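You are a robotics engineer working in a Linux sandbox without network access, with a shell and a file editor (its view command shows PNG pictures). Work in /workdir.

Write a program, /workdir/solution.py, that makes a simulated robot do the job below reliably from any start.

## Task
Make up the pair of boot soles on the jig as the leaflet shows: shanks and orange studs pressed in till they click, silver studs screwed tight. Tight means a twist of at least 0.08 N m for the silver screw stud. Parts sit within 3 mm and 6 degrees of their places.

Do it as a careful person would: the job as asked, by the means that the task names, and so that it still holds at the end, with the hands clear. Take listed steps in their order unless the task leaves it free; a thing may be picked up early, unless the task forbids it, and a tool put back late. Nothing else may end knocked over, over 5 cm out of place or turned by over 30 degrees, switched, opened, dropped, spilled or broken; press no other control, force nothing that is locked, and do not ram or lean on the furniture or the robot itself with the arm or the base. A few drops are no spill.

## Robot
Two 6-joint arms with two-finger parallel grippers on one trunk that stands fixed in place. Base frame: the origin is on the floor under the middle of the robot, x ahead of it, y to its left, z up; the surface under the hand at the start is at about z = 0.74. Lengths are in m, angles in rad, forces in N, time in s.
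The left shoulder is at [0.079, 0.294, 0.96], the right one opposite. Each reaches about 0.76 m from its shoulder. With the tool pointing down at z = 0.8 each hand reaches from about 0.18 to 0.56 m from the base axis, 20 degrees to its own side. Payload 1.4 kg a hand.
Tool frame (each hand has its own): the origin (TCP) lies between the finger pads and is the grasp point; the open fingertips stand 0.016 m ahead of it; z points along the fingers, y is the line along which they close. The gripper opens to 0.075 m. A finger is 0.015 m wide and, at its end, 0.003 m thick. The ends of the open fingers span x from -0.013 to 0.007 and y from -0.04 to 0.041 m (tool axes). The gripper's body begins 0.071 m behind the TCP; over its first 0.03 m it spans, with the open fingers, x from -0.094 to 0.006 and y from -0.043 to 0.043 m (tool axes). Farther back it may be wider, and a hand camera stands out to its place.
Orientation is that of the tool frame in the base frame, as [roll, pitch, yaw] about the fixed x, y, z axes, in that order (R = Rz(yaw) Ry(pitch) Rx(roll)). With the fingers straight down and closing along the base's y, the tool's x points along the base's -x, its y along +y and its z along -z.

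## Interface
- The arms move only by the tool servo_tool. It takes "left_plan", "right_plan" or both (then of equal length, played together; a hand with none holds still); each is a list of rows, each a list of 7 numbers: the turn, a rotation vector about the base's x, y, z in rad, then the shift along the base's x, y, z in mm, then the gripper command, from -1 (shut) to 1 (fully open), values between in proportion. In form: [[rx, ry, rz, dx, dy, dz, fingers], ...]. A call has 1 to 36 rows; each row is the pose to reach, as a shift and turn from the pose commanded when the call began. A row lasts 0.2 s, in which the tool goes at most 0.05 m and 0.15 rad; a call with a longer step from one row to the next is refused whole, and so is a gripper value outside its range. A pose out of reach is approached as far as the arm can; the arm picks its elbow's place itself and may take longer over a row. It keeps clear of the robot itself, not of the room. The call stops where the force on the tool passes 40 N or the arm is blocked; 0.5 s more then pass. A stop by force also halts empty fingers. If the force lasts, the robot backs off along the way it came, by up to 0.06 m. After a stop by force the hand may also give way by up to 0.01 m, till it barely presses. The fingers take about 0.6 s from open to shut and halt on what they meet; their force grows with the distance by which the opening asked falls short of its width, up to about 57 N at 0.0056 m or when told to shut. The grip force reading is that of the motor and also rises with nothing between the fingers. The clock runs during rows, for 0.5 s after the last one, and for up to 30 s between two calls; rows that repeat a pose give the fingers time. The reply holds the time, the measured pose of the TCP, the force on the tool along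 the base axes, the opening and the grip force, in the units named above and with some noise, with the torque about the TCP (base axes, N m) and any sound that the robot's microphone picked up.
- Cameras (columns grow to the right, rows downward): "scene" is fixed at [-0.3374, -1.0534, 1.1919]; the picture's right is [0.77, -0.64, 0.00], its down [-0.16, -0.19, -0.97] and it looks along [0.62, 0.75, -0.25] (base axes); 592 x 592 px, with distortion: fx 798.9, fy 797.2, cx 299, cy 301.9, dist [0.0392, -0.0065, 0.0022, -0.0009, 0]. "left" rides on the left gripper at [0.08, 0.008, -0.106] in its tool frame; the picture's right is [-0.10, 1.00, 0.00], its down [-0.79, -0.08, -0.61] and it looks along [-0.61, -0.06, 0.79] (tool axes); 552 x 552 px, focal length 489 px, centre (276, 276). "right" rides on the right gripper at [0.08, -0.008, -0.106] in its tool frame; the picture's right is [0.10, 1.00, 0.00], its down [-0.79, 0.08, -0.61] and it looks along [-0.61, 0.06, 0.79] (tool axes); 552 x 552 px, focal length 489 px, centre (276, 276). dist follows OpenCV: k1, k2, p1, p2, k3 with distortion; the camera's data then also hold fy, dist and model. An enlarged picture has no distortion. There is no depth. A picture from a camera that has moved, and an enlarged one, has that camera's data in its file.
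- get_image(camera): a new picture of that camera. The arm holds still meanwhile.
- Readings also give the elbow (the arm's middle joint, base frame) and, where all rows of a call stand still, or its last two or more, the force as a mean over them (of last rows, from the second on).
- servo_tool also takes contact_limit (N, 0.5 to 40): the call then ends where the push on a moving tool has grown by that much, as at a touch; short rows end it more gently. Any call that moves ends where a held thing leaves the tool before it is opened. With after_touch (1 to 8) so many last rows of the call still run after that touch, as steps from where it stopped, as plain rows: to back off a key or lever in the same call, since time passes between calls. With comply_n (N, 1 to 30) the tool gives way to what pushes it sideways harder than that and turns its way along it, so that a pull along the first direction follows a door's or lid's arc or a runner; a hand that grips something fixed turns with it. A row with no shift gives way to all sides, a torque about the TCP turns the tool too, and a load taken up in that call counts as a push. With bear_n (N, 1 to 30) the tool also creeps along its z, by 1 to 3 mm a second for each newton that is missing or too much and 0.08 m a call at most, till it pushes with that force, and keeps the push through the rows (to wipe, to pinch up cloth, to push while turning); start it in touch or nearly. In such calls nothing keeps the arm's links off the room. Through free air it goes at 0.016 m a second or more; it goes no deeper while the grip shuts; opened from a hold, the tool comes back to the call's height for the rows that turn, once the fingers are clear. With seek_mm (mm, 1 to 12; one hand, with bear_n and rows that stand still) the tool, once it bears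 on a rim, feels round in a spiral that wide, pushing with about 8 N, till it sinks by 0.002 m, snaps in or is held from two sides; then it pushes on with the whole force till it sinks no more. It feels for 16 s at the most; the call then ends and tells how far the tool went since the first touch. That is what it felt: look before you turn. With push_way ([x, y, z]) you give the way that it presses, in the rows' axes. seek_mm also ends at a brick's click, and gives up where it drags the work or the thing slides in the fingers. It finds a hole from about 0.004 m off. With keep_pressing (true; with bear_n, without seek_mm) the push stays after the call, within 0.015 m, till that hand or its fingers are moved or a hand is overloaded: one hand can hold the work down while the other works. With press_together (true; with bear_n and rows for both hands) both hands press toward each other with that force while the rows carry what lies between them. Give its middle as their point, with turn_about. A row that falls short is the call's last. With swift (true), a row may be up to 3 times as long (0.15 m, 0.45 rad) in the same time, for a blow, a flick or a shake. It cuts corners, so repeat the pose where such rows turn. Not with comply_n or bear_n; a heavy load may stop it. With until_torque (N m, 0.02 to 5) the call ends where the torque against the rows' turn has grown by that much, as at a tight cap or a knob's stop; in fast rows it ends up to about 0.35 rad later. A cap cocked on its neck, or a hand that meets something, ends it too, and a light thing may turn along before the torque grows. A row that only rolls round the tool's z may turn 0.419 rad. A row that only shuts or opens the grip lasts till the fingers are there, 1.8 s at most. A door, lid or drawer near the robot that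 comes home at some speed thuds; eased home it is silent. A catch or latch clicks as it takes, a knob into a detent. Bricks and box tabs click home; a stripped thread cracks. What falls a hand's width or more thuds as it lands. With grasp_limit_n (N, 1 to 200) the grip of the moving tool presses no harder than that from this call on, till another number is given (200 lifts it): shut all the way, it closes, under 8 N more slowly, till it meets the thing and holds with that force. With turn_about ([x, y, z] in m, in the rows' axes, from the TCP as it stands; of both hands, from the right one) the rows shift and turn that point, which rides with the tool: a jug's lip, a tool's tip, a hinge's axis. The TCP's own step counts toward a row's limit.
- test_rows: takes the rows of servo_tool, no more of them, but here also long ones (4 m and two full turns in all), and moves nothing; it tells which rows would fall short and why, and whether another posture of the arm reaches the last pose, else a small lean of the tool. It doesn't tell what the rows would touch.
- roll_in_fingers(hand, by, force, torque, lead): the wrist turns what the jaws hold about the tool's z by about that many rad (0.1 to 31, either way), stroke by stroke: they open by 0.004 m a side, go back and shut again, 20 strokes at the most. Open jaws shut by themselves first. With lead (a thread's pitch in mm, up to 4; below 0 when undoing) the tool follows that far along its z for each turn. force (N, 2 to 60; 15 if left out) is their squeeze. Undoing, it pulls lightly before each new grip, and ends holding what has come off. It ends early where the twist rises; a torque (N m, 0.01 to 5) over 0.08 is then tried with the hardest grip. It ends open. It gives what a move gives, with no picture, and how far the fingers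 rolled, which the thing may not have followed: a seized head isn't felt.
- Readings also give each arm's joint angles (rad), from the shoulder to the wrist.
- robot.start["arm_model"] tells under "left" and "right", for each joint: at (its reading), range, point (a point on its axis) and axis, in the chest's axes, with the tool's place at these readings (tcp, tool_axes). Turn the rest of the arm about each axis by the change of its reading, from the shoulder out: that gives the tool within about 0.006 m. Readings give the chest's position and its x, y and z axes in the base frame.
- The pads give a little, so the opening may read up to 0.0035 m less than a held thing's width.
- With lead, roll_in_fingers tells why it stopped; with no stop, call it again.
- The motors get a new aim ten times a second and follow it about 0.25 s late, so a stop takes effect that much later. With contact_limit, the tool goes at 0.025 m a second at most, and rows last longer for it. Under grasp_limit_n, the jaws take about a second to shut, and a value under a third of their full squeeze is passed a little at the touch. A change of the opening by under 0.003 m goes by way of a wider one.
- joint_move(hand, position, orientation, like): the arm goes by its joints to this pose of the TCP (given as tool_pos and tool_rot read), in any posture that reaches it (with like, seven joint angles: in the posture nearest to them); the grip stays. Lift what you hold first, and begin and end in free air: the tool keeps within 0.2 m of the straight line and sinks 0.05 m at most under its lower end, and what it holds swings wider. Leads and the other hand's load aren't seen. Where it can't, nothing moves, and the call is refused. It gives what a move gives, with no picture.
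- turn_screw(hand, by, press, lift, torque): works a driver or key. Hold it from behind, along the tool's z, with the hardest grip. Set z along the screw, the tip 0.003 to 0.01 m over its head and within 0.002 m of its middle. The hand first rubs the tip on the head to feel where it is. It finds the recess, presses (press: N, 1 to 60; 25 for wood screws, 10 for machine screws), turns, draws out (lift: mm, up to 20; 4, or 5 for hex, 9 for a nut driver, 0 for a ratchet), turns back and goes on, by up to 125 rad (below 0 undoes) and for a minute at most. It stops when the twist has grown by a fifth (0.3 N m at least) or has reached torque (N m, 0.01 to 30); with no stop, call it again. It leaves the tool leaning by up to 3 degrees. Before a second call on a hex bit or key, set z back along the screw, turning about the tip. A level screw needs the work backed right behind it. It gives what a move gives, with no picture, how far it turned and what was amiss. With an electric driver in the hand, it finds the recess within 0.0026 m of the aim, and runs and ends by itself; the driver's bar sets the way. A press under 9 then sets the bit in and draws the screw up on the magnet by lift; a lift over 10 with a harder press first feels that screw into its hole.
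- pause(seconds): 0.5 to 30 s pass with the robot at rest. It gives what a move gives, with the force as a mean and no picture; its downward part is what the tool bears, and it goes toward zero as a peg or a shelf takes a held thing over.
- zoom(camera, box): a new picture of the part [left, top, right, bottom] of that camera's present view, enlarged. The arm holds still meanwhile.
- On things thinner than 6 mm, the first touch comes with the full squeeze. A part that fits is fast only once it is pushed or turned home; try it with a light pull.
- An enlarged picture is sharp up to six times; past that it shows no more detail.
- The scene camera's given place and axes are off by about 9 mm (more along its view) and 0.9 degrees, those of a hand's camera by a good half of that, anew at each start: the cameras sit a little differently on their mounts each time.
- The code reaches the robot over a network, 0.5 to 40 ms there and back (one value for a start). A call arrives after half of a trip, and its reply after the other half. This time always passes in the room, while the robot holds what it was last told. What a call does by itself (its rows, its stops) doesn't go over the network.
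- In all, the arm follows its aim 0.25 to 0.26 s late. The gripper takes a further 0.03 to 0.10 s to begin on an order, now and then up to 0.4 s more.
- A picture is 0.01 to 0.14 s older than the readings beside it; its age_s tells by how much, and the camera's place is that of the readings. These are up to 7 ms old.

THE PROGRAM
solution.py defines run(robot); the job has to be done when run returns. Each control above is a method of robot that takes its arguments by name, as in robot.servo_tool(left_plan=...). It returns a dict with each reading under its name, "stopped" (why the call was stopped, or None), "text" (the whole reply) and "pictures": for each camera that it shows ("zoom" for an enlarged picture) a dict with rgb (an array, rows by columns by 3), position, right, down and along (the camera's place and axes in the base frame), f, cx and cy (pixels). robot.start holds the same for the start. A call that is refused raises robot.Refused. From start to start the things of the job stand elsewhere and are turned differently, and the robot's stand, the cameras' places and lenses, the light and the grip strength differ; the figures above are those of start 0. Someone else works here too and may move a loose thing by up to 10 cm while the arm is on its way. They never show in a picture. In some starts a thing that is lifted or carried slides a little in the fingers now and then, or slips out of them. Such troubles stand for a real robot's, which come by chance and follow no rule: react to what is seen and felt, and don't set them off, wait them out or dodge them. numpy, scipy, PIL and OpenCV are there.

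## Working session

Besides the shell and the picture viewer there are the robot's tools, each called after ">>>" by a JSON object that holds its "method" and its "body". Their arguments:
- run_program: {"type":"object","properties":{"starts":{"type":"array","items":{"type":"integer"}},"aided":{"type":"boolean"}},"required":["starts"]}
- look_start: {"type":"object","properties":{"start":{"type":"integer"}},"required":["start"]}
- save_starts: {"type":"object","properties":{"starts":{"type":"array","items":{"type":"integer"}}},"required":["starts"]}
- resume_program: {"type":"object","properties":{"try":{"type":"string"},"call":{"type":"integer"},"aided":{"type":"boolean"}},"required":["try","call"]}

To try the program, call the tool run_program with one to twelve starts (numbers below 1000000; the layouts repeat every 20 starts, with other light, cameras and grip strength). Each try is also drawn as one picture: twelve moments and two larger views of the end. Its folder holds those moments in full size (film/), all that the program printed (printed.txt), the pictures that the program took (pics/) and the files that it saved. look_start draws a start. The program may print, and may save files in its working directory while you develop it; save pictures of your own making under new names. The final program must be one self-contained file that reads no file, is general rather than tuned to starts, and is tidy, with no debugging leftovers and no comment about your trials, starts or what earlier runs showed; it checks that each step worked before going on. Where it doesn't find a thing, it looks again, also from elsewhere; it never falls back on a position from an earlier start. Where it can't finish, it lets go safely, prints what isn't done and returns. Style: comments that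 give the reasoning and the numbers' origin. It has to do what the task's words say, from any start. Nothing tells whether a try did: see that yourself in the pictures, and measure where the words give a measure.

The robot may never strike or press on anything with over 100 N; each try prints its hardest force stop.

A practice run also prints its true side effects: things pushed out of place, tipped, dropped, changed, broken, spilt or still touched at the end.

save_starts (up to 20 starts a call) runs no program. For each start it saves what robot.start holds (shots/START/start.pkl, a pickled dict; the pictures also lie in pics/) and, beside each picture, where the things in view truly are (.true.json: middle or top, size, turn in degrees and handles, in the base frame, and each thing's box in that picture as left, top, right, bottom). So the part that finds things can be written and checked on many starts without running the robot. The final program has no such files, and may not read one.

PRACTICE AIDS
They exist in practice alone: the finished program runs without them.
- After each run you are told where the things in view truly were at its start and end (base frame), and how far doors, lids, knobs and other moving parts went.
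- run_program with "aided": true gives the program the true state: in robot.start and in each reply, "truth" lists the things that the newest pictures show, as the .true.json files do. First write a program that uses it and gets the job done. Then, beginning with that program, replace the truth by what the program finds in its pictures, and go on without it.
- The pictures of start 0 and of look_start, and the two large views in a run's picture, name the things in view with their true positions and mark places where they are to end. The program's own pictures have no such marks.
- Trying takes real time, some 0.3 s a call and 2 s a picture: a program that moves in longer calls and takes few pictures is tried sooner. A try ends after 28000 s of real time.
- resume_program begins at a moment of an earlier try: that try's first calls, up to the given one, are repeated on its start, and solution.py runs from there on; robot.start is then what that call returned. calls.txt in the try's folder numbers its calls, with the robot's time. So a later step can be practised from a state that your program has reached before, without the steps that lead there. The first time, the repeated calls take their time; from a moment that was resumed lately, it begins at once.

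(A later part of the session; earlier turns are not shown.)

```bash
cd /workdir; wc -l src/*.py dev/*.py; cat src/a_geom.py src/b_parts.py
```

```text
   117 src/a_geom.py
    74 src/b_parts.py
   414 src/c_vision.py
    47 src/d_joints.py
   208 src/e_arm.py
   366 src/f_work.py
    26 dev/base0.py
     1 dev/cfg.py
    10 dev/ck.py
    23 dev/e1.py
    39 dev/e10.py
    49 dev/e11.py
    24 dev/e12.py
    15 dev/e13.py
    24 dev/e2.py
    36 dev/e3.py
    15 dev/e4.py
    20 dev/e5.py
    11 dev/e6.py
    38 dev/e7.py
    22 dev/e8.py
    35 dev/e9.py
    22 dev/full.py
    92 dev/harness.py
    34 dev/kin.py
    30 dev/lib.py
    20 dev/stat.py
    41 dev/t1.py
    16 dev/t10.py
    15 dev/t11.py
    30 dev/t12.py
    28 dev/t13.py
    30 dev/t14.py
    11 dev/t15.py
    14 dev/t16.py
    27 dev/t17.py
     7 dev/t18.py
    28 dev/t19.py
    12 dev/t2.py
     8 dev/t20.py
    16 dev/t21.py
    10 dev/t22.py
    27 dev/t23.py
    18 dev/t24.py
    14 dev/t25.py
    11 dev/t26.py
    20 dev/t27.py
    12 dev/t28.py
    22 dev/t29.py
    43 dev/t3.py
    38 dev/t30.py
    15 dev/t31.py
    14 dev/t32.py
    34 dev/t33.py
    16 dev/t34.py
    35 dev/t4.py
    34 dev/t5.py
    69 dev/t6.py
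    29 dev/t7.py
    63 dev/t8.py
    63 dev/t8b.py
    14 dev/t9.py
    54 dev/vis0.py
  2750 total
import cv2
import numpy as np
from scipy.optimize import least_squares
from scipy.spatial.transform import Rotation

MM = 1e-3
DEG = np.pi / 180
UP = np.array([0.0, 0.0, 1.0])
inv = np.linalg.inv
norm = np.linalg.norm


class Trouble(Exception):
    """A step that did not work; the message says what was seen or felt."""


# ---------------------------------------------------------------- geometry

def rot(v):
    """Rotation matrix of a rotation vector."""
    a = norm(v)
    if a < 1e-12:
        return np.eye(3)
    x, y, z = np.asarray(v) / a
    k = np.array([[0, -z, y], [z, 0, -x], [-y, x, 0]])
    return np.eye(3) + np.sin(a) * k + (1 - np.cos(a)) * k @ k


def rotvec(R):
    return Rotation.from_matrix(R).as_rotvec()


def squared(R):
    """The rotation nearest to a matrix of rounded numbers."""
    u, _, vt = np.linalg.svd(R)
    return u @ vt


def pose(p=(0, 0, 0), R=None):
    T = np.eye(4)
    T[:3, 3] = p
    if R is not None:
        T[:3, :3] = R
    return T


def flat(x, y, z, yaw=0.0):
    """Pose of a thing that lies level."""
    return pose([x, y, z], rot(UP * yaw))


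def at(T, P):
    return np.asarray(P) @ T[:3, :3].T + T[:3, 3]


def raised(T, dz):
    return pose(UP * dz) @ T


def about(point, turn):
    """The motion that turns by a rotation vector about a point."""
    R = rot(turn)
    return pose(point - R @ point, R)


def gap(A, B):
    """The shift and the turn, in base axes, that lead from pose A to pose B."""
    return np.r_[B[:3, 3] - A[:3, 3], rotvec(B[:3, :3] @ A[:3, :3].T)]


def nudged(T, step):
    return pose(T[:3, 3] + step[:3], rot(step[3:]) @ T[:3, :3])


def yaw_of(T):
    return np.arctan2(T[1, 0], T[0, 0])


def heading_of(tool):
    """Where the fingers point, seen from above: square to the line along which they close."""
    return np.arctan2(-tool[0, 1], tool[1, 1])


def lean_of(T):
    return np.arccos(np.clip(T[2, 2], -1, 1))


def wrap(a, period=2 * np.pi):
    return (a + period / 2) % period - period / 2


def circle(r, z=0.0, n=32, centre=(0, 0)):
    """Points round a level circle, anticlockwise from above."""
    a = np.arange(n) * 2 * np.pi / n
    return np.c_[centre[0] + r * np.cos(a), centre[1] + r * np.sin(a), np.full(n, z)]


def along(corners, step, closed=True):
    """Evenly spread points on a polyline, with the line's direction at each."""
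    ends = np.roll(corners, -1, 0) if closed else corners[1:]
    d = ends - corners[:len(ends)]
    length = norm(d, axis=1)
    run = np.r_[0, np.cumsum(length)]
    s = np.arange(step / 2, run[-1], step)
    i = np.searchsorted(run, s) - 1
    return corners[i] + d[i] * ((s - run[i]) / length[i])[:, None], d[i] / length[i, None]


def hand_pose(point, heading, tilt, roll=0.0, held=(0, 0, 0)):
    """Tool pose that brings the tool point `held` to `point`.

    The fingers point down and lean by `tilt` toward `heading`, and close level, across the
    heading. `roll` leans them to the left of the heading."""
    R = rot(UP * heading) @ rot([roll, 0, 0]) @ rot([0, -tilt, 0]) @ np.diag([-1.0, 1, -1])
    return pose(point - R @ np.asarray(held, float), R)


# ---------------------------------------------------------------- the parts
# Sizes were measured in enlarged pictures. A sole's frame has its origin on the top face, at
# the hole for the heel pin, and x toward the toe. The right sole is given; the left mirrors it.

TABLE_Z = 0.7395
BOARD_Z = TABLE_Z + 13 * MM
JIG_Z = TABLE_Z + 12 * MM
SOLE_THICK = 9 * MM
SOLE_X = [-71, -65, -59, -52.5, -46, -27, -18, -1, 9, 27, 36, 46, 56, 66, 76, 85, 95, 104, 114,
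          130, 139, 151, 161, 169, 176, 183]
SOLE_INNER = [11.7, 23.1, 28.2, 31.5, 32, 32, 31, 27.4, 25.5, 22.2, 21.2, 21.5, 24.6, 29, 33.3,
              38.4, 43, 44, 43.8, 43.1, 42, 38.8, 35.2, 30.8, 25.3, 15.4]
SOLE_OUTER = [-11.7, -23.1, -28.2, -31.5, -32, -32, -31, -28.4, -28, -28.4, -28.8, -29.7, -32.4,
              -35.7, -38.5, -41.4, -43.5, -43.9, -43.1, -40.3, -37.7, -32, -25.9, -19.4, -11.6, 1.6]
PIN_HOLES = [(0, 0), (125, 2)]
SHANK_HOLES = [(30, -3), (70, -3)]
ORANGE_HOLES = [(148, 24), (148, -17), (102, 29), (102, -29)]
SILVER_HOLES = [(-43, 19), (-43, -19)]
RING_RADIUS = 9 * MM
HEEL_PIN, TOE_PIN = 24 * MM, 12 * MM        # heights over the jig
PIN_Y = 54 * MM                             # the heel pins stand this far to each side of the jig's middle
PLATE = np.array([[-75, -114.6, 0], [186, -114.6, 0], [186, 114.6, 0], [-75, 114.6, 0]]) * MM      # the jig's top
SIDES = {"left": 1, "right": -1}
MIDDLE = np.array([50, 0, 0]) * MM          # of a sole, and of the jig, in their own frames
BENCH = ((0.25, 0.8), (-0.65, 0.65))        # the part of the bench that the arms can reach


def on_sole(side, xy):
    """Points of the right sole, in mm, in the frame of this side's sole."""
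    xy = np.array(xy, float)
    return np.concatenate([xy * [MM, -SIDES[side] * MM], np.zeros(xy.shape[:-1] + (1,))], -1)


def sole_outline(side):
    """Anticlockwise from above."""
    xy = np.r_[np.c_[SOLE_X, SOLE_OUTER], np.c_[SOLE_X, SOLE_INNER][::-1]]
    return on_sole(side, xy if side == "right" else xy[::-1])


def sole_seat(side):
    """A seated sole in the jig's frame, whose origin is on its top, between the heel pins."""
    return pose([0, SIDES[side] * PIN_Y, SOLE_THICK])


def lathe(profile):
    return np.vstack([circle(r * MM, z * MM) for r, z in profile])


def slab(length, width, height):
    """Corners of a block with rounded ends and a bevelled top: long along x, its underside at z = 0."""
    def ring(radius, z):
        arc = circle(radius, n=24) @ rot(UP * np.pi / 24).T
        return arc + np.sign(arc) * [length / 2 - 4.5, width / 2 - 4.5, 0] + UP * z
    return np.vstack([ring(4.5, 0), ring(4.5, height - 0.6), ring(3.9, height)]) * MM


# Convex bodies, each with its origin in the middle of the face that it rests on.
ORANGE_BODY = lathe([(7.5, 0), (7.3, 7), (5.2, 13), (4.6, 13.5)])
HEXAGON, HEXAGON_HEIGHT = circle(8.66 * MM, n=6), 9 * MM
SILVER_CONE = lathe([(7, 9), (5.1, 15.4), (4.5, 16)])
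SILVER_BODY = np.vstack([HEXAGON, HEXAGON + UP * HEXAGON_HEIGHT, SILVER_CONE])
SHANK_BODY = slab(56, 13.4, 8.6)
BAR_BODY = slab(132, 18, 10)
PEG = lathe([(2.8, 0), (2.8, -5.7), (1.5, -7)])
PEG_LENGTH = 7 * MM

# A finger's outline as its camera sees it, in tool axes with y counted from the pad: the outer
# edge from root to tip, the tip, and the pad's slanted back edge.
FINGER = np.array([[8.0, 19.2, -40], [7.7, 7.5, -10.9], [7.5, 2.6, 17.2], [6.6, 0, 16],
                   [-6.9, 0.2, 16], [-53, 2.3, -40]]) * MM
CORNER = np.array([7, 0, 16]) * MM          # the fingertips' lowest point when the tool leans forward
FULL_OPENING = 0.075
```

```bash
cd /workdir; cat src/c_vision.py src/d_joints.py
```

```text
# ---------------------------------------------------------------- pictures

class View:
    """One picture, the camera's pose as the arm believes it, and what hides the scene in it."""

    def __init__(self, picture, camera):
        self.picture, self.rgb = picture, np.asarray(picture["rgb"])
        self.f = picture["f"]
        self.centre = np.array([picture["cx"], picture["cy"]], float)
        self.camera = camera
        self.hidden = np.zeros(self.rgb.shape[:2], np.uint8)
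        self.channels = {}

    def channel(self, name):
        """Ratios of colours, as logarithms: they change little with the light."""
        if name not in self.channels:
            colour = np.log(self.rgb.astype(np.float32) + 12)
            r, g, b = colour.transpose(2, 0, 1)
            self.channels[name] = np.ascontiguousarray({
                "blue": b - r, "orange": r - g, "yellow": g - b, "grey": b - g, "red": r, "deep": b,
                "dark": -np.maximum(r, b), "ink": -(r + g + b) / 3, "colour": colour}[name])
        return self.channels[name]

    def project(self, T, P):
        Q = at(inv(self.camera) @ T, P)
        return Q[..., :2] / np.maximum(Q[..., 2:], 5 * MM) * self.f + self.centre

    def sample(self, image, uv, outside=np.nan):
        m = (uv - 0.5).astype(np.float32).reshape(len(uv), -1, 2)
        values = cv2.remap(image, m, None, cv2.INTER_LINEAR, borderValue=(outside,) * 3)
        return values.reshape(uv.shape[:-1] + image.shape[2:])

    def sees(self, uv):
        return self.sample(self.hidden, uv, 255) == 0

    def hide(self, T, P, convex=True, margin=3):
        """Marks the pixels that a body covers."""
        uv = np.round(self.project(T, P)).astype(np.int32)
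        uv = cv2.convexHull(uv) if convex else uv
        cv2.fillPoly(self.hidden, [uv], 255)
        cv2.polylines(self.hidden, [uv], True, 255, 2 * margin + 1)

    def ground(self, uv, z):
        """Where a pixel's ray meets the level z."""
        ray = self.camera[:3, :3] @ np.r_[(np.asarray(uv) - self.centre) / self.f, 1]
        return self.camera[:3, 3] + ray * (z - self.camera[2, 3]) / min(ray[2], -1e-3)

    def plan(self, image, z, area, cell):
        """An image laid out on the level z as seen from above; nan where it is not seen."""
        x, y = np.meshgrid(np.arange(*area[0], cell), np.arange(*area[1], cell))
        uv = self.project(np.eye(4), np.stack([x, y, np.full(x.shape, z)], -1))
        return np.where(self.sees(uv), self.sample(image, uv), np.nan)


class Marks:
    """Points on a thing's contours, with the contour's direction D at each.

    Kind "edge": the channel is higher on the left of D, seen from the camera; kind "line": it is
    higher on a stripe `width` wide; kind "step": the colour changes in any way. Less contrast than `least` does not count."""

    def __init__(self, P, D, channel, kind, least, width=0.0):
        self.P, self.D, self.channel, self.kind, self.least, self.width = P, D, channel, kind, least, width

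    def placed(self, T):
        return Marks(at(T, self.P), self.D @ T[:3, :3].T, self.channel, self.kind, self.least, self.width)

    def only(self, keep):
        return Marks(self.P[keep], self.D[keep], self.channel, self.kind, self.least, self.width)

    def beside(self, view, T, body):
        """Those marks that lie outside a convex body's silhouette."""
        hull = cv2.convexHull(view.project(T, body).astype(np.float32))
        return self.only(np.array([cv2.pointPolygonTest(hull, (float(u), float(v)), True) < -1
                                   for u, v in view.project(T, self.P)], bool))

    def lay(self, view, T):
        """The points in sight, their pixels, and the contour's outward normals there."""
        uv = view.project(T, self.P)
        t = view.project(T, self.P + self.D * 0.1 * MM) - uv
        n = np.c_[-t[:, 1], t[:, 0]] / np.maximum(norm(t, axis=1), 1e-9)[:, None]
        ok = view.sees(uv) if len(uv) else np.zeros(0, bool)
        return self.P[ok], uv[ok], n[ok]

    def contrast(self, view, uv, n, blur):
        """How well the picture shows this kind of contour at these pixels."""
        key = (self.channel, blur)
        if key not in view.channels:
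            view.channels[key] = cv2.GaussianBlur(view.channel(self.channel), (0, 0), blur)
        image = view.channels[key]
        gap = 2.5 * blur + self.width * view.f / 0.4 if self.kind == "line" else 1.5 * blur
        inner, outer = view.sample(image, uv - gap * n), view.sample(image, uv + gap * n)
        c = inner - outer
        if self.kind == "line":
            c = view.sample(image, uv) - (inner + outer) / 2 - abs(c) / 4
        elif self.kind == "step":
            c = norm(c, axis=-1)
        return np.nan_to_num(c) / self.least * view.sees(uv)

    def trace(self, view, uv, n, reach):
        """Along each normal, the offset in pixels of the best contour, and whether there is one."""
        s = np.arange(-reach - 0.5, reach + 0.6, 0.5)
        c = self.contrast(view, uv[:, None] + n[:, None] * s[:, None], n[:, None], 0.8)
        peak = (c[:, 1:-1] >= c[:, :-2]) & (c[:, 1:-1] > c[:, 2:])
        i = 1 + np.argmax(peak * c[:, 1:-1] * (1 - 0.5 * (s[1:-1] / reach) ** 2), 1)
        rows = np.arange(len(c))
        a, b, d = c[rows, i - 1], c[rows, i], c[rows, i + 1]
        offset = s[i] + 0.25 * (a - d) / np.minimum(a - 2 * b + d, -1e-6)
        return offset, (b > 1) & peak[rows, i - 1]


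class Fit:
    """A thing's pose from its contours in a view, held near a guess.

    `marks(view, T)` lists the contours; `slack` is how far the guess may be off, as three shifts
    along and three turns about the thing's own axes through `pivot`. Afterwards T is the pose and
    share the part of the contour in sight that was met.

    Blur makes every edge show up to a pixel inside or outside its place. On a part 60 pixels wide
    that would pass for 4 mm of depth, so each kind of edge has its swell as a further unknown."""

    def __init__(self, view, marks, guess, slack, pivot=(0, 0, 0), search=14):
        self.view, self.marks, self.guess, self.pivot = view, marks, guess, np.asarray(pivot, float)
        swells = [0.7 if m.kind == "edge" else 0.3 if m.kind == "step" else 0.05 for m in marks(view, guess)]
        self.slack = np.r_[slack, swells]
        self.x = np.zeros(len(self.slack))
        self.share, self.count, self.doubt = 0.0, 0, self.slack
        if search > 4:
            self.slide(search)
        for reach in [r for r in (16, 11, 7) if r < search * 0.6] + [5, 3.5, 2.5, 2]:
            self.refine(reach)
        self.T = self.moved(self.x)

    def moved(self, x):
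        return self.guess @ pose(x[:3]) @ about(self.pivot, x[3:6])

    def laid(self):
        """For each kind of contour in sight: it, its points, their pixels and normals, and its number."""
        T = self.moved(self.x)
        found = [(m, *m.lay(self.view, T)) for m in self.marks(self.view, T)]
        return [(*f, np.full(len(f[1]), k)) for k, f in enumerate(found) if len(f[1])]

    def slide(self, search):
        """Slides the whole pattern over the picture first, so that no contour takes its neighbour's place."""
        laid = self.laid()
        if not laid:
            return
        step = max(1.0, search / 12)
        g = np.arange(-12, 13) * step
        shifts = np.stack(np.meshgrid(g, g), -1).reshape(-1, 2)
        score = sum(np.clip(m.contrast(self.view, uv[:, None] + shifts, n[:, None], step), 0, 2).sum(0)
                    for m, _, uv, n, _ in laid)
        best = shifts[np.argmax(score * (1 - 0.15 * (norm(shifts, axis=1) / search) ** 2))]
        P, uv, n, kind = (np.concatenate([f[k] for f in laid]) for k in (1, 2, 3, 4))
        self.solve(P, uv + best, n, kind, 3 * step)

    def refine(self, reach):
        laid = self.laid()
        if not laid:
            return
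        traced = [m.trace(self.view, uv, n, reach) for m, _, uv, n, _ in laid]
        P, uv, n, kind = (np.concatenate([f[k] for f in laid]) for k in (1, 2, 3, 4))
        offset, ok = (np.concatenate([t[k] for t in traced]) for k in (0, 1))
        miss = self.solve(P[ok], (uv + n * offset[:, None])[ok], n[ok], kind[ok], reach / 3.5)
        self.count = int((abs(miss) < 1.2).sum())
        self.share = self.count / len(P)

    def solve(self, P, uv, n, kind, scale):
        """Gauss-Newton steps in which a point counts the less the farther it is off."""
        def misses(x):
            return ((self.view.project(self.moved(x), P) - uv) * n).sum(1) + x[6:][kind]
        for _ in range(5):
            r = misses(self.x)
            J = np.c_[np.stack([(misses(self.x + d) - r) / 1e-6 for d in np.eye(6, len(self.x)) * 1e-6], 1),
                      np.eye(len(self.x) - 6)[kind]]
            w = 1 / (1 + (r / scale) ** 2) / (2 * scale) ** 2
            H = J.T @ (J * w[:, None]) + np.diag(self.slack ** -2.0)
            self.x = self.x - np.linalg.solve(H, J.T @ (w * r) + self.x / self.slack ** 2)
        self.doubt = np.sqrt(np.diag(inv(H)))
        return misses(self.x)


def slack(shift, lift, lean, turn):
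    """Room for a fit: level and upright shifts in mm, lean and turn in degrees."""
    return [shift * MM, shift * MM, lift * MM, lean * DEG, lean * DEG, turn * DEG]


def rim(view, T, body, channel, least, kind="edge", step=2.5):
    """Marks on the silhouette of a convex body, `step` pixels apart."""
    uv = view.project(T, body).astype(np.float32)
    order = cv2.convexHull(uv, clockwise=True, returnPoints=False)[:, 0]
    run = np.r_[0, np.cumsum(norm(np.roll(uv[order], -1, 0) - uv[order], axis=1))]
    s = np.arange(step / 2, run[-1], max(step, run[-1] / 250))
    i = np.searchsorted(run, s) - 1
    a, d = body[order[i]], body[np.roll(order, -1)[i]] - body[order[i]]
    return Marks(a + d * ((s - run[i]) / np.diff(run)[i])[:, None], d / norm(d, axis=1)[:, None],
                 channel, kind, least)


def rounds(centres, radius, step):
    parts = [along(circle(radius, c[2], 96, c), step) for c in centres]
    return np.vstack([p[0] for p in parts]), np.vstack([p[1] for p in parts])


def sole_marks(side):
    """The painted rings, the holes' mouths and the top face's edge."""
    studs = on_sole(side, ORANGE_HOLES + SILVER_HOLES)
    rings = Marks(*rounds(studs, RING_RADIUS, 1.5 * MM), "red", "line", 0.1, 1 * MM)
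    mouths = [rounds(on_sole(side, PIN_HOLES), 3.9 * MM, 1.5 * MM), rounds(studs, 3.1 * MM, 1.5 * MM),
              rounds(on_sole(side, SHANK_HOLES), 2.8 * MM, 1.5 * MM)]
    holes = Marks(np.vstack([m[0] for m in mouths]), -np.vstack([m[1] for m in mouths]), "deep", "edge", 0.2)
    P, D = along(sole_outline(side), 3 * MM)

    def marks(view, T):
        # Where the side wall shows, the edge is a step to darker blue; elsewhere to another colour.
        wall = (np.cross(D, UP) * (at(inv(T), view.camera[:3, 3]) - P)).sum(1) > 0
        return [rings, holes, Marks(P[wall], D[wall], "deep", "edge", 0.12),
                Marks(P[~wall], D[~wall], "blue", "edge", 0.25)]
    return marks


def silver_marks(view, T):
    """The steel mirrors what is round it, so any change of colour counts: on the hexagon's
    edges that face the camera, and on the cone's outline."""
    eye = at(inv(T), view.camera[:3, 3])
    P, D = along(HEXAGON, 0.8 * MM)
    foot = Marks(P, D, "colour", "step", 0.12)
    facing = (np.cross(D, UP) * (eye - P)).sum(1) > 0
    shoulder = foot.placed(pose(UP * HEXAGON_HEIGHT))
    return [foot.only(facing), shoulder.only(facing), shoulder.only(~facing).beside(view, T, SILVER_CONE),
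            rim(view, T, SILVER_CONE, "colour", 0.12, "step")]


def pegged_marks(body, channel, least, pegs=()):
    """The outline of a body and of the pegs that show under it."""
    def marks(view, T):
        found = [rim(view, T, body, channel, least)]
        for x in pegs:
            peg = PEG + [x, 0, 0]
            found[0] = found[0].beside(view, T, peg)
            found.append(rim(view, T, peg, channel, least).beside(view, T, body))
        return found
    return marks


def bar_marks(view, T):
    P, D = rounds([(x, 0, BAR_BODY[:, 2].max()) for x in (-PIN_Y, PIN_Y)], 3.9 * MM, 1 * MM)
    return [rim(view, T, BAR_BODY, "yellow", 0.15), Marks(P, -D, "red", "edge", 0.15)]


def print_marks(side):
    """The outline of a sole, printed on the jig."""
    return Marks(*along(sole_outline(side), 3 * MM), "ink", "line", 0.025, 0.5 * MM).placed(
        pose([0, SIDES[side] * PIN_Y, 0]))


def plate_sides():
    P, D = along(PLATE, 4 * MM)
    return Marks(P, D, "grey", "edge", 0.08).only(abs(D[:, 0]) > 0.5)


def sight_jig(view):
    """First the grey plate, which faces the robot give or take; then its edges; then the print."""
    T = find_shape(view, view.channel("grey") > -0.22, PLATE, JIG_Z, np.arange(-40, 41, 4) * DEG)
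    edges = Marks(*along(PLATE, 4 * MM), "grey", "edge", 0.08)
    T = Fit(view, lambda *_: [edges], T, slack(15, 12, 4, 4), MIDDLE, 36).T
    prints = [print_marks(side) for side in SIDES]
    fit = Fit(view, lambda *_: prints, T, slack(8, 8, 3, 3), MIDDLE, 24)
    return fit if good(fit, 200, 0.7) else None


def finger_points(opening, sign):
    return (FINGER + [0, opening / 2, 0]) * [1, sign, 1]


def finger_marks(opening):
    parts = []
    for sign in (1, -1):
        F = finger_points(opening, sign)
        for a, b, n in zip(F, F[1:], (14, 14, 4, 8, 16)):
            t = np.linspace(0.3, 0.6, n) if n == 4 else np.linspace(0.1, 0.85, n)
            parts.append((a + t[:, None] * (b - a), np.tile(sign * (b - a) / norm(b - a), (n, 1))))
    return Marks(np.vstack([p[0] for p in parts]), np.vstack([p[1] for p in parts]), "dark", "edge", 0.15)


def hide_gripper(view, T, opening, margin=3):
    for sign in (1, -1):
        F = finger_points(opening, sign)
        root = np.array([[8 * MM, sign * (opening / 2 + 30 * MM), -66 * MM], [8 * MM, sign * opening / 2, -66 * MM],
                         [-75 * MM, sign * (opening / 2 + 2 * MM), -66 * MM]])
        pad = F[3] - UP * 27 * MM
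        view.hide(T, np.vstack([F[1:5], pad, F[4] + (F[5] - F[4]) * 0.48]), margin=margin)
        view.hide(T, np.vstack([F[:2], pad, F[4] + (F[5] - F[4]) * 0.48, root]), margin=margin)
    view.hide(T, np.array([[x, y, z] for x, z in ((6, -54), (20, -85)) for y in (-90, 90)]) * MM)


def find_shape(view, mask, outline, z, yaws):
    """The pose at which a level outline best covers a colour mask and leaves its surroundings free."""
    cell, size, found = 2 * MM, 100, []
    plan = np.nan_to_num(view.plan(mask.astype(np.float32) * 2 - 1, z, BENCH, cell)).astype(np.float32)
    for yaw in yaws:
        corners = np.round(((outline - MIDDLE) @ rot(UP * yaw).T)[:, :2] / cell + size).astype(np.int32)
        pattern = np.zeros((2 * size + 1,) * 2, np.float32)
        cv2.polylines(pattern, [corners], True, -0.7, 9)
        cv2.fillPoly(pattern, [corners], 1)
        _, score, _, (i, j) = cv2.minMaxLoc(cv2.filter2D(plan, -1, pattern, borderType=cv2.BORDER_CONSTANT))
        found.append((score, BENCH[0][0] + i * cell, BENCH[1][0] + j * cell, z, yaw))
    return flat(*max(found)[1:]) @ pose(-MIDDLE)


def find_bodies(view, mask, body, z, yaws=(0.0,)):
    """Poses, on the level z, at which a convex body's silhouette covers a blob of the mask."""
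    mask = cv2.morphologyEx((mask & (view.hidden == 0)).astype(np.uint8), cv2.MORPH_OPEN, np.ones((3, 3)))
    count, labels, stats, centres = cv2.connectedComponentsWithStats(mask)
    found = []
    for k in np.flatnonzero(stats[1:, cv2.CC_STAT_AREA] > 60) + 1:
        x, y, _ = view.ground(centres[k] + 0.5, z + body[:, 2].max() / 2)
        blob, best = labels == k, (0, None)
        for yaw in yaws:
            drawn = np.zeros_like(mask)
            uv = view.project(flat(x, y, z, yaw), body) - 0.5
            cv2.fillPoly(drawn, [cv2.convexHull(np.round(uv).astype(np.int32))], 1)
            drawn = (drawn > 0) & (view.hidden == 0)
            best = max(best, ((drawn & blob).sum() / (drawn | blob).sum(), flat(x, y, z, yaw)), key=lambda b: b[0])
        if best[0] > 0.5:
            found.append(best[1])
    return found


def good(fit, count, share=0.6):
    return fit.count >= count and fit.share >= share


class Part:
    """A kind of loose part: its shape and looks, and how the fingers may take it.

    It is gripped across its x axis, at `waist`, where it is `width` wide, and looks the same again
    after a turn by `period`. `pins` lists where it meets what it is put on, as (point, height over
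    its seat at which they meet). A part that stands free may be gripped askew by one of `skews`,
    since the closing fingers turn it; one that stands in holes by fingers that lean by `rolls`."""

    waist, middle = np.eye(4), np.zeros(3)
    skews = rolls = (0,)
    least_tilt = 25
    pegged = True
    sure = 0.75         # the share of its contours that a true fit meets
    top = 0.0           # height of its origin over the ground

    def __init__(self, name, body, width, period, mask, marks, carried=None, **more):
        self.name, self.body, self.width, self.period = name, body, width * MM, period * DEG
        self.mask, self.marks, self.carried = mask, marks, carried or marks
        self.pins = [(np.zeros(3), PEG_LENGTH)]
        self.entered = 2 * MM
        self.__dict__.update(more)

    def hide(self, view, T):
        view.hide(T, self.body)

    def settled(self, T):
        """A measured pose, made level on the board or the table if it is nearly that."""
        for z in (BOARD_Z + self.top, TABLE_Z + self.top):
            if abs(at(T, self.middle)[2] - z) < 4 * MM and lean_of(T) < 2 * DEG:
                return flat(*T[:2, 3], z, yaw_of(T))
        return T

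    def find(self, view):
        guesses = find_bodies(view, self.mask(view), self.body, BOARD_Z, np.arange(0, self.period, 6 * DEG))
        fits = [Fit(view, self.marks, T, slack(4, 0.5, 0.1, 5), search=8) for T in guesses]
        return [fit.T for fit in fits if good(fit, 20, 0.5)]


class Sole(Part):
    """Gripped at its waist, whose sides are parallel but run 3 degrees askew."""

    def __init__(self, side):
        self.outline, self.side = sole_outline(side), side
        super().__init__(
            side + " sole", np.vstack([self.outline, self.outline - UP * SOLE_THICK]), 51, 360,
            lambda view: view.channel("blue") > 0.35, sole_marks(side), middle=MIDDLE, skews=(0, 10, 20),
            waist=pose(on_sole(side, (34, -3.8)) - UP * SOLE_THICK, rot(UP * SIDES[side] * 3 * DEG)),
            pins=list(zip(on_sole(side, PIN_HOLES), (HEEL_PIN, TOE_PIN))), least_tilt=28, top=SOLE_THICK, pegged=False, entered=3 * MM)

    def hide(self, view, T):
        for z in (0, -SOLE_THICK / 2, -SOLE_THICK):
            view.hide(T, self.outline + UP * z, convex=False)

    def sight(self, view):
        T = find_shape(view, self.mask(view), self.outline, BOARD_Z + SOLE_THICK, np.arange(-90, 90, 4) * DEG)
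        fit = Fit(view, self.marks, T, slack(15, 12, 4, 4), MIDDLE, 28)
        return fit if good(fit, 300, 0.7) else None

    def find(self, view):
        fit = self.sight(view)
        return [fit.T] if fit else []


def above_ground(view, channel):
    """A channel less its middle value in the picture, which is the wood's."""
    return view.channel(channel) - np.median(view.channel(channel)[view.hidden == 0])


# The masks' limits lie about halfway between the wood and the part.
SOLES = {side: Sole(side) for side in SIDES}
BAR = Part("clamp bar", BAR_BODY, 18, 180, lambda v: (v.channel("yellow") > 0.75) & (v.channel("orange") < 0.5),
           bar_marks, skews=range(0, 55, 3), pegged=False, entered=3 * MM,
           pins=[(np.array([x, 0, 0]), HEEL_PIN - SOLE_THICK) for x in (-PIN_Y, PIN_Y)])
SHANK = Part("shank", SHANK_BODY, 13.4, 180, lambda v: above_ground(v, "dark") > 0.7,
             pegged_marks(SHANK_BODY, "dark", 0.2), pegged_marks(SHANK_BODY, "dark", 0.2, (-20 * MM, 20 * MM)),
             rolls=range(0, 18, 2), pins=[(np.array([x * MM, 0, 0]), PEG_LENGTH) for x in (-20, 20)])
ORANGE = Part("orange stud", ORANGE_BODY, 15, 6, lambda v: v.channel("orange") > 0.55,
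              pegged_marks(ORANGE_BODY, "orange", 0.12), pegged_marks(ORANGE_BODY, "orange", 0.12, (0,)))
# The TCP lies 44 mm beside the wrist's axis and 185 mm below its middle. Leaning by 13 degrees
# puts the wrist right over the stud, so that it does the screwing nearly alone.
SILVER = Part("silver stud", SILVER_BODY, 15, 60,
              lambda v: (above_ground(v, "grey") > 0.07) & (above_ground(v, "dark") < 0.9), silver_marks, least_tilt=13, entered=0.6 * MM, sure=0.6)
# ---------------------------------------------------------------- the arms

class Joints:
    """One arm's kinematics, from the model that the robot gives."""

    USED = [0, 1, 3, 4, 5, 6]       # the third of the seven joints is a dummy
    # Straighter than this the elbow gains under 10 mm of reach, and the robot's own solver balks.
    STRAIGHTEST = 0.6

    def __init__(self, model, chest):
        self.home = np.array(model["at"])[self.USED]
        self.low, self.high = (np.array(model["range"])[self.USED] + [0.04, -0.04]).T
        self.low[2] = self.STRAIGHTEST
        self.points = at(chest, model["point"])[self.USED]
        axes = np.array(model["axis"])[self.USED] @ chest[:3, :3].T
        self.axes = axes / norm(axes, axis=1)[:, None]
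        self.tool = chest @ pose(model["tcp"], squared(np.array(model["tool_axes"]).T))

    def forward(self, q):
        """The tool's pose, and how it shifts and turns with each joint."""
        T, axes, points = np.eye(4), [], []
        for axis, point, angle in zip(self.axes, self.points, q - self.home):
            axes.append(T[:3, :3] @ axis)
            points.append(at(T, point))
            T = T @ about(point, axis * angle)
        T = T @ self.tool
        return T, np.vstack([np.cross(axes, T[:3, 3] - points).T, np.transpose(axes)])

    def place(self, q):
        return self.forward(q)[0]

    def solve(self, T, q, limits=True):
        """Joint angles for a pose, starting from q. Out of reach, the lean gives way before the place."""
        weight = np.array([1, 1, 1, 0.1, 0.1, 0.1])
        low, high = (self.low, self.high) if limits else (-np.inf, np.inf)
        for _ in range(40):
            now, J = self.forward(q)
            e, J = weight * gap(now, T), weight[:, None] * J
            step = np.linalg.solve(J.T @ J + 1e-6 * np.eye(6), J.T @ e)
            free = ~((q <= low) & (step < 0) | (q >= high) & (step > 0))
            step = np.linalg.solve((J * free).T @ (J * free) + 1e-6 * np.eye(6), (J * free).T @ e)
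            q = np.clip(q + step * min(1, 0.3 / max(abs(step).max(), 1e-9)), low, high)
            if abs(step).max() < 1e-4:
                break
        return q
```

```bash
cd /workdir; cat src/e_arm.py
```

```text
def camera_pose(picture):
    return pose(picture["position"], squared(np.array([picture[k] for k in ("right", "down", "along")]).T))


class Arm:
    """One arm with its camera. `read` is the tool's pose as the motors tell it, T as it truly is."""

    # What the readings do not show, and how large it may be: an offset in each joint, the droop
    # of the three pitch joints at full reach, and a lean of the whole arm.
    ERROR_SPREAD = np.array([1.5, 1.5, 1.5, 2, 2.5, 2.5, 1, 1, 1, 1, 1.5]) * DEG
    # The first joint has some 3 mm of play and the others stick. Coming down at this slant, always
    # outward and round the same way, leaves every joint in the same state at each arrival.
    SLANT = 0.3
    STIFFNESS = np.array([80, 80, 80, 13, 11, 11])      # N m per rad: torque readings over the joints' lag
    TRAVEL_Z = TABLE_Z + 0.085      # of the TCP: fingers and load clear the pins by 25 mm or more

    def __init__(self, robot, side):
        start = robot.start
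        self.robot, self.side, self.sign = robot, side, SIDES[side]
        chest = pose(start["chest position"], squared(np.transpose(start["chest axes"])))
        self.joints = Joints(start["arm_model"][side], chest)
        self.errors = np.zeros(len(self.ERROR_SPREAD))
        self.note(start)
        self.sent = self.rest = self.read
        self.grip, self.heard = 1.0, ""
        self.lead = np.zeros(6)     # by how much a command must lead the tool at the foot of the slant
        self.mount = inv(self.read) @ camera_pose(start["pictures"][side])

    def note(self, reply):
        self.reply = reply
        self.opening = reply[self.side + "_grip_width"]
        self.read = pose(reply[self.side + "_tool_pos"],
                         Rotation.from_euler("xyz", reply[self.side + "_tool_rot"]).as_matrix())
        self.q = self.joints.solve(self.read, np.array(reply[self.side + "_joint angles"])[Joints.USED], False)

    @property
    def T(self):
        return self.truly(self.q, self.errors)

    def truly(self, q, errors):
        lever = -self.joints.forward(q)[1][2, 1:4] / 0.4
        T = self.joints.place(q + errors[:6] + np.r_[0, errors[6:9] * lever, 0, 0])
        return about(self.joints.points[0], [*errors[9:], 0]) @ T

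    def angles(self, T):
        """The joint readings at which the tool truly has this pose, or comes nearest to it."""
        q = self.joints.solve(T, self.joints.home)
        for _ in range(2):
            q = self.joints.solve(nudged(T, gap(self.truly(q, self.errors), self.joints.place(q))), q)
        return q

    def aim(self, T):
        return self.joints.place(self.angles(T))

    def reaches(self, T):
        """With 6 mm to spare, for what the next picture may add."""
        T = pose(self.outward(T) * 6 * MM) @ T
        miss = gap(self.truly(self.angles(T), self.errors), T)
        return norm(miss[:3]) < 0.5 * MM and norm(miss[3:]) < 0.4 * DEG

    def bearing(self, T):
        """The heading from the shoulder to a pose."""
        x, y, _ = T[:3, 3] - self.joints.points[0]
        return np.arctan2(y, x)

    def outward(self, T):
        return rot(UP * self.bearing(T))[:, 0]

    def over(self, T, height):
        """The pose on the slanted way down to T."""
        return pose(rot(UP * self.bearing(T)) @ [-self.SLANT, self.sign * self.SLANT, 1] * height) @ T

    def send(self, poses, **options):
        """Plays commanded poses, one a row, and returns why the call stopped early, if it did."""
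        self.heard = ""
        for first in range(0, len(poses), 36):
            part = poses[first:first + 36]
            steps = [gap(self.sent, T) for T in part]
            rows = [[float(x) for x in (*s[3:], *s[:3] / MM, self.grip)] for s in steps]
            self.note(self.robot.servo_tool(**{self.side + "_plan": rows}, **options))
            self.heard += str(self.reply.get("heard") or "")
            self.sent = part[-1]
            if self.reply["stopped"]:
                self.sent = self.read
                return self.reply["stopped"]

    def play(self, poses):
        """Ends with two rows at rest, so that the readings hold for the next picture."""
        stopped = self.send(poses + poses[-1:] * 2)
        if stopped:
            raise Trouble(f"the {self.side} arm was stopped: {stopped}")

    @staticmethod
    def rows_for(start, end, pace):
        way = gap(start, end)
        return int(max(norm(way[:3]) / pace, norm(way[3:]) / 0.125)) + 1

    def line(self, start, end, pace):
        """Commanded poses along a straight line, all within reach."""
        n, poses, q = self.rows_for(start, end, pace), [], self.q
        for t in np.arange(1, n) / n:
            q = self.joints.solve(nudged(start, gap(start, end) * t), q)
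            poses.append(self.joints.place(q))
        return poses + [end]

    def swing(self, start, end):
        """Commanded poses on the joints' own way, which never winds the wrist past its stops; kept from sagging."""
        a, b = (self.joints.solve(T, self.joints.home) for T in (start, end))
        floor, fine = min(start[2, 3], end[2, 3]), []
        for q in np.linspace(a, b, 100):
            T = self.joints.place(q)
            fine.append(self.joints.place(self.joints.solve(raised(T, max(0, floor - T[2, 3])), q)))
        poses = [start]
        for T, following in zip(fine, fine[1:] + [end]):
            if self.rows_for(poses[-1], following, 45 * MM) > 1:
                poses += self.line(poses[-1], T, 45 * MM)
        return poses[1:] + self.line(poses[-1], end, 45 * MM)

    def go(self, T):
        """Up, across and down the slant to T, to within the few millimetres that the arm trails."""
        def high(T):
            return self.aim(raised(T, max(0, self.TRAVEL_Z - T[2, 3])))
        lead, poses = self.over(T, 25 * MM), [self.sent]
        if self.T[2, 3] < self.TRAVEL_Z:        # slowly at first, while pegs or pins may still be in their holes
            poses += self.line(poses[-1], self.aim(raised(self.T, 20 * MM)), 7 * MM)
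        way = gap(self.T, lead)
        if norm(way[:2]) > 25 * MM or norm(way[3:]) > 15 * DEG:
            poses += self.line(poses[-1], high(raised(self.T, 20 * MM)), 25 * MM)
            poses += self.swing(poses[-1], high(lead))
        poses += self.line(poses[-1], self.aim(lead), 25 * MM)
        self.play(poses[1:] + self.line(poses[-1], self.aim(T), 7 * MM))
        self.lead = gap(self.T, T)

    def land(self, T, height, force=0.0):
        """Backs off up the slant and comes down it anew, to `height` over T, and then pushes with `force`.

        Small corrections would be lost in the joints' friction or overshoot. A fresh approach with
        a corrected lead comes to rest within about 0.5 mm."""
        poses = [self.sent]
        back = self.over(self.T, max(0, T[2, 3] + 12 * MM - self.T[2, 3]))
        for stop, pace in ((back, 12), (self.over(T, 17 * MM), 12), (self.over(T, 6 * MM), 7), (self.over(T, height), 3)):
            poses += self.line(poses[-1], self.reachable(nudged(self.aim(stop), self.lead)), pace * MM)
        self.rest = poses[-1]
        self.play(poses[1:] + self.line(poses[-1], self.loaded(self.T[:3, 3], force), 6 * MM) * (force > 0))

    def reachable(self, command):
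        return self.joints.place(self.joints.solve(command, self.q))

    def creep(self, T):
        """Straight to a pose close by. The command keeps the lead that it has over the tool."""
        self.rest = self.reachable(nudged(self.sent, gap(self.T, T)))
        self.play(self.line(self.sent, self.rest, 3 * MM))

    def loaded(self, point, force):
        """The command that pushes down at a point with this force more than the command `rest` does.

        A command that simply lies lower would send so soft an arm skating outward. Instead each
        joint's command leads by just the torque that the force needs, over its stiffness."""
        load = np.r_[-UP, np.cross(point - self.T[:3, 3], -UP)] * force
        torques = self.joints.forward(self.q)[1].T @ load
        return self.joints.place(self.joints.solve(self.rest, self.q, False) + torques / self.STIFFNESS)

    def press(self, point, force):
        end = self.loaded(point, force)
        return self.send(self.line(self.sent, end, 12 * MM) + [end] * 2)

    def twist(self):
        """The torque against a clockwise turn, seen from above."""
        return self.reply[self.side + "_ft_torque"][2]

    def set_jaws(self, width):
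        """Takes effect with the next rows."""
        self.grip = float(np.clip(2 * width / FULL_OPENING - 1, -1, 1))

    def jaws(self, width):
        self.set_jaws(width)
        self.send([self.sent] * 3)

    def look(self):
        picture = self.robot.get_image(camera=self.side)["pictures"][self.side]
        view = View(picture, self.T @ self.mount)
        hide_gripper(view, self.T, self.opening)
        return view

    def find_mount(self, view):
        """The camera's pose on the gripper, from the outline of the fingers in its picture."""
        bare, marks = View(view.picture, self.mount), finger_marks(self.opening)
        # The camera may sit 15 mm and a degree off its drawn place.
        fit = Fit(bare, lambda *_: [marks], np.eye(4), slack(6, 8, 0.35, 0.35), self.mount[:3, 3], search=48)
        return inv(fit.T) @ self.mount if fit.share > 0.7 else None

    def calibrate(self, sightings):
        """Finds the arm's errors from sightings (thing, its z, joint readings, its pose in the camera's
        frame): a thing lies level, and in one place from wherever it is seen."""
        n, things = len(self.errors), sorted({s[0] for s in sightings})
        spread = np.array([0.8 * MM, 0.8 * MM, 0.4 * MM, 0.2 * DEG, 0.2 * DEG, 0.2 * DEG])
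        first = {k: self.truly(q, self.errors) @ self.mount @ seen for k, _, q, seen in sightings}

        def misses(x):
            places = dict(zip(things, x[n:].reshape(-1, 3)))
            return np.concatenate([x[:n] / self.ERROR_SPREAD] + [
                gap(flat(*places[k][:2], z, places[k][2]), self.truly(q, x[:n]) @ self.mount @ seen) / spread
                for k, z, q, seen in sightings])
        x = np.concatenate([self.errors] + [[*first[k][:2, 3], yaw_of(first[k])] for k in things])
        x = least_squares(misses, x, loss="soft_l1", f_scale=3, xtol=1e-4, ftol=1e-4).x
        self.errors = x[:n]
```

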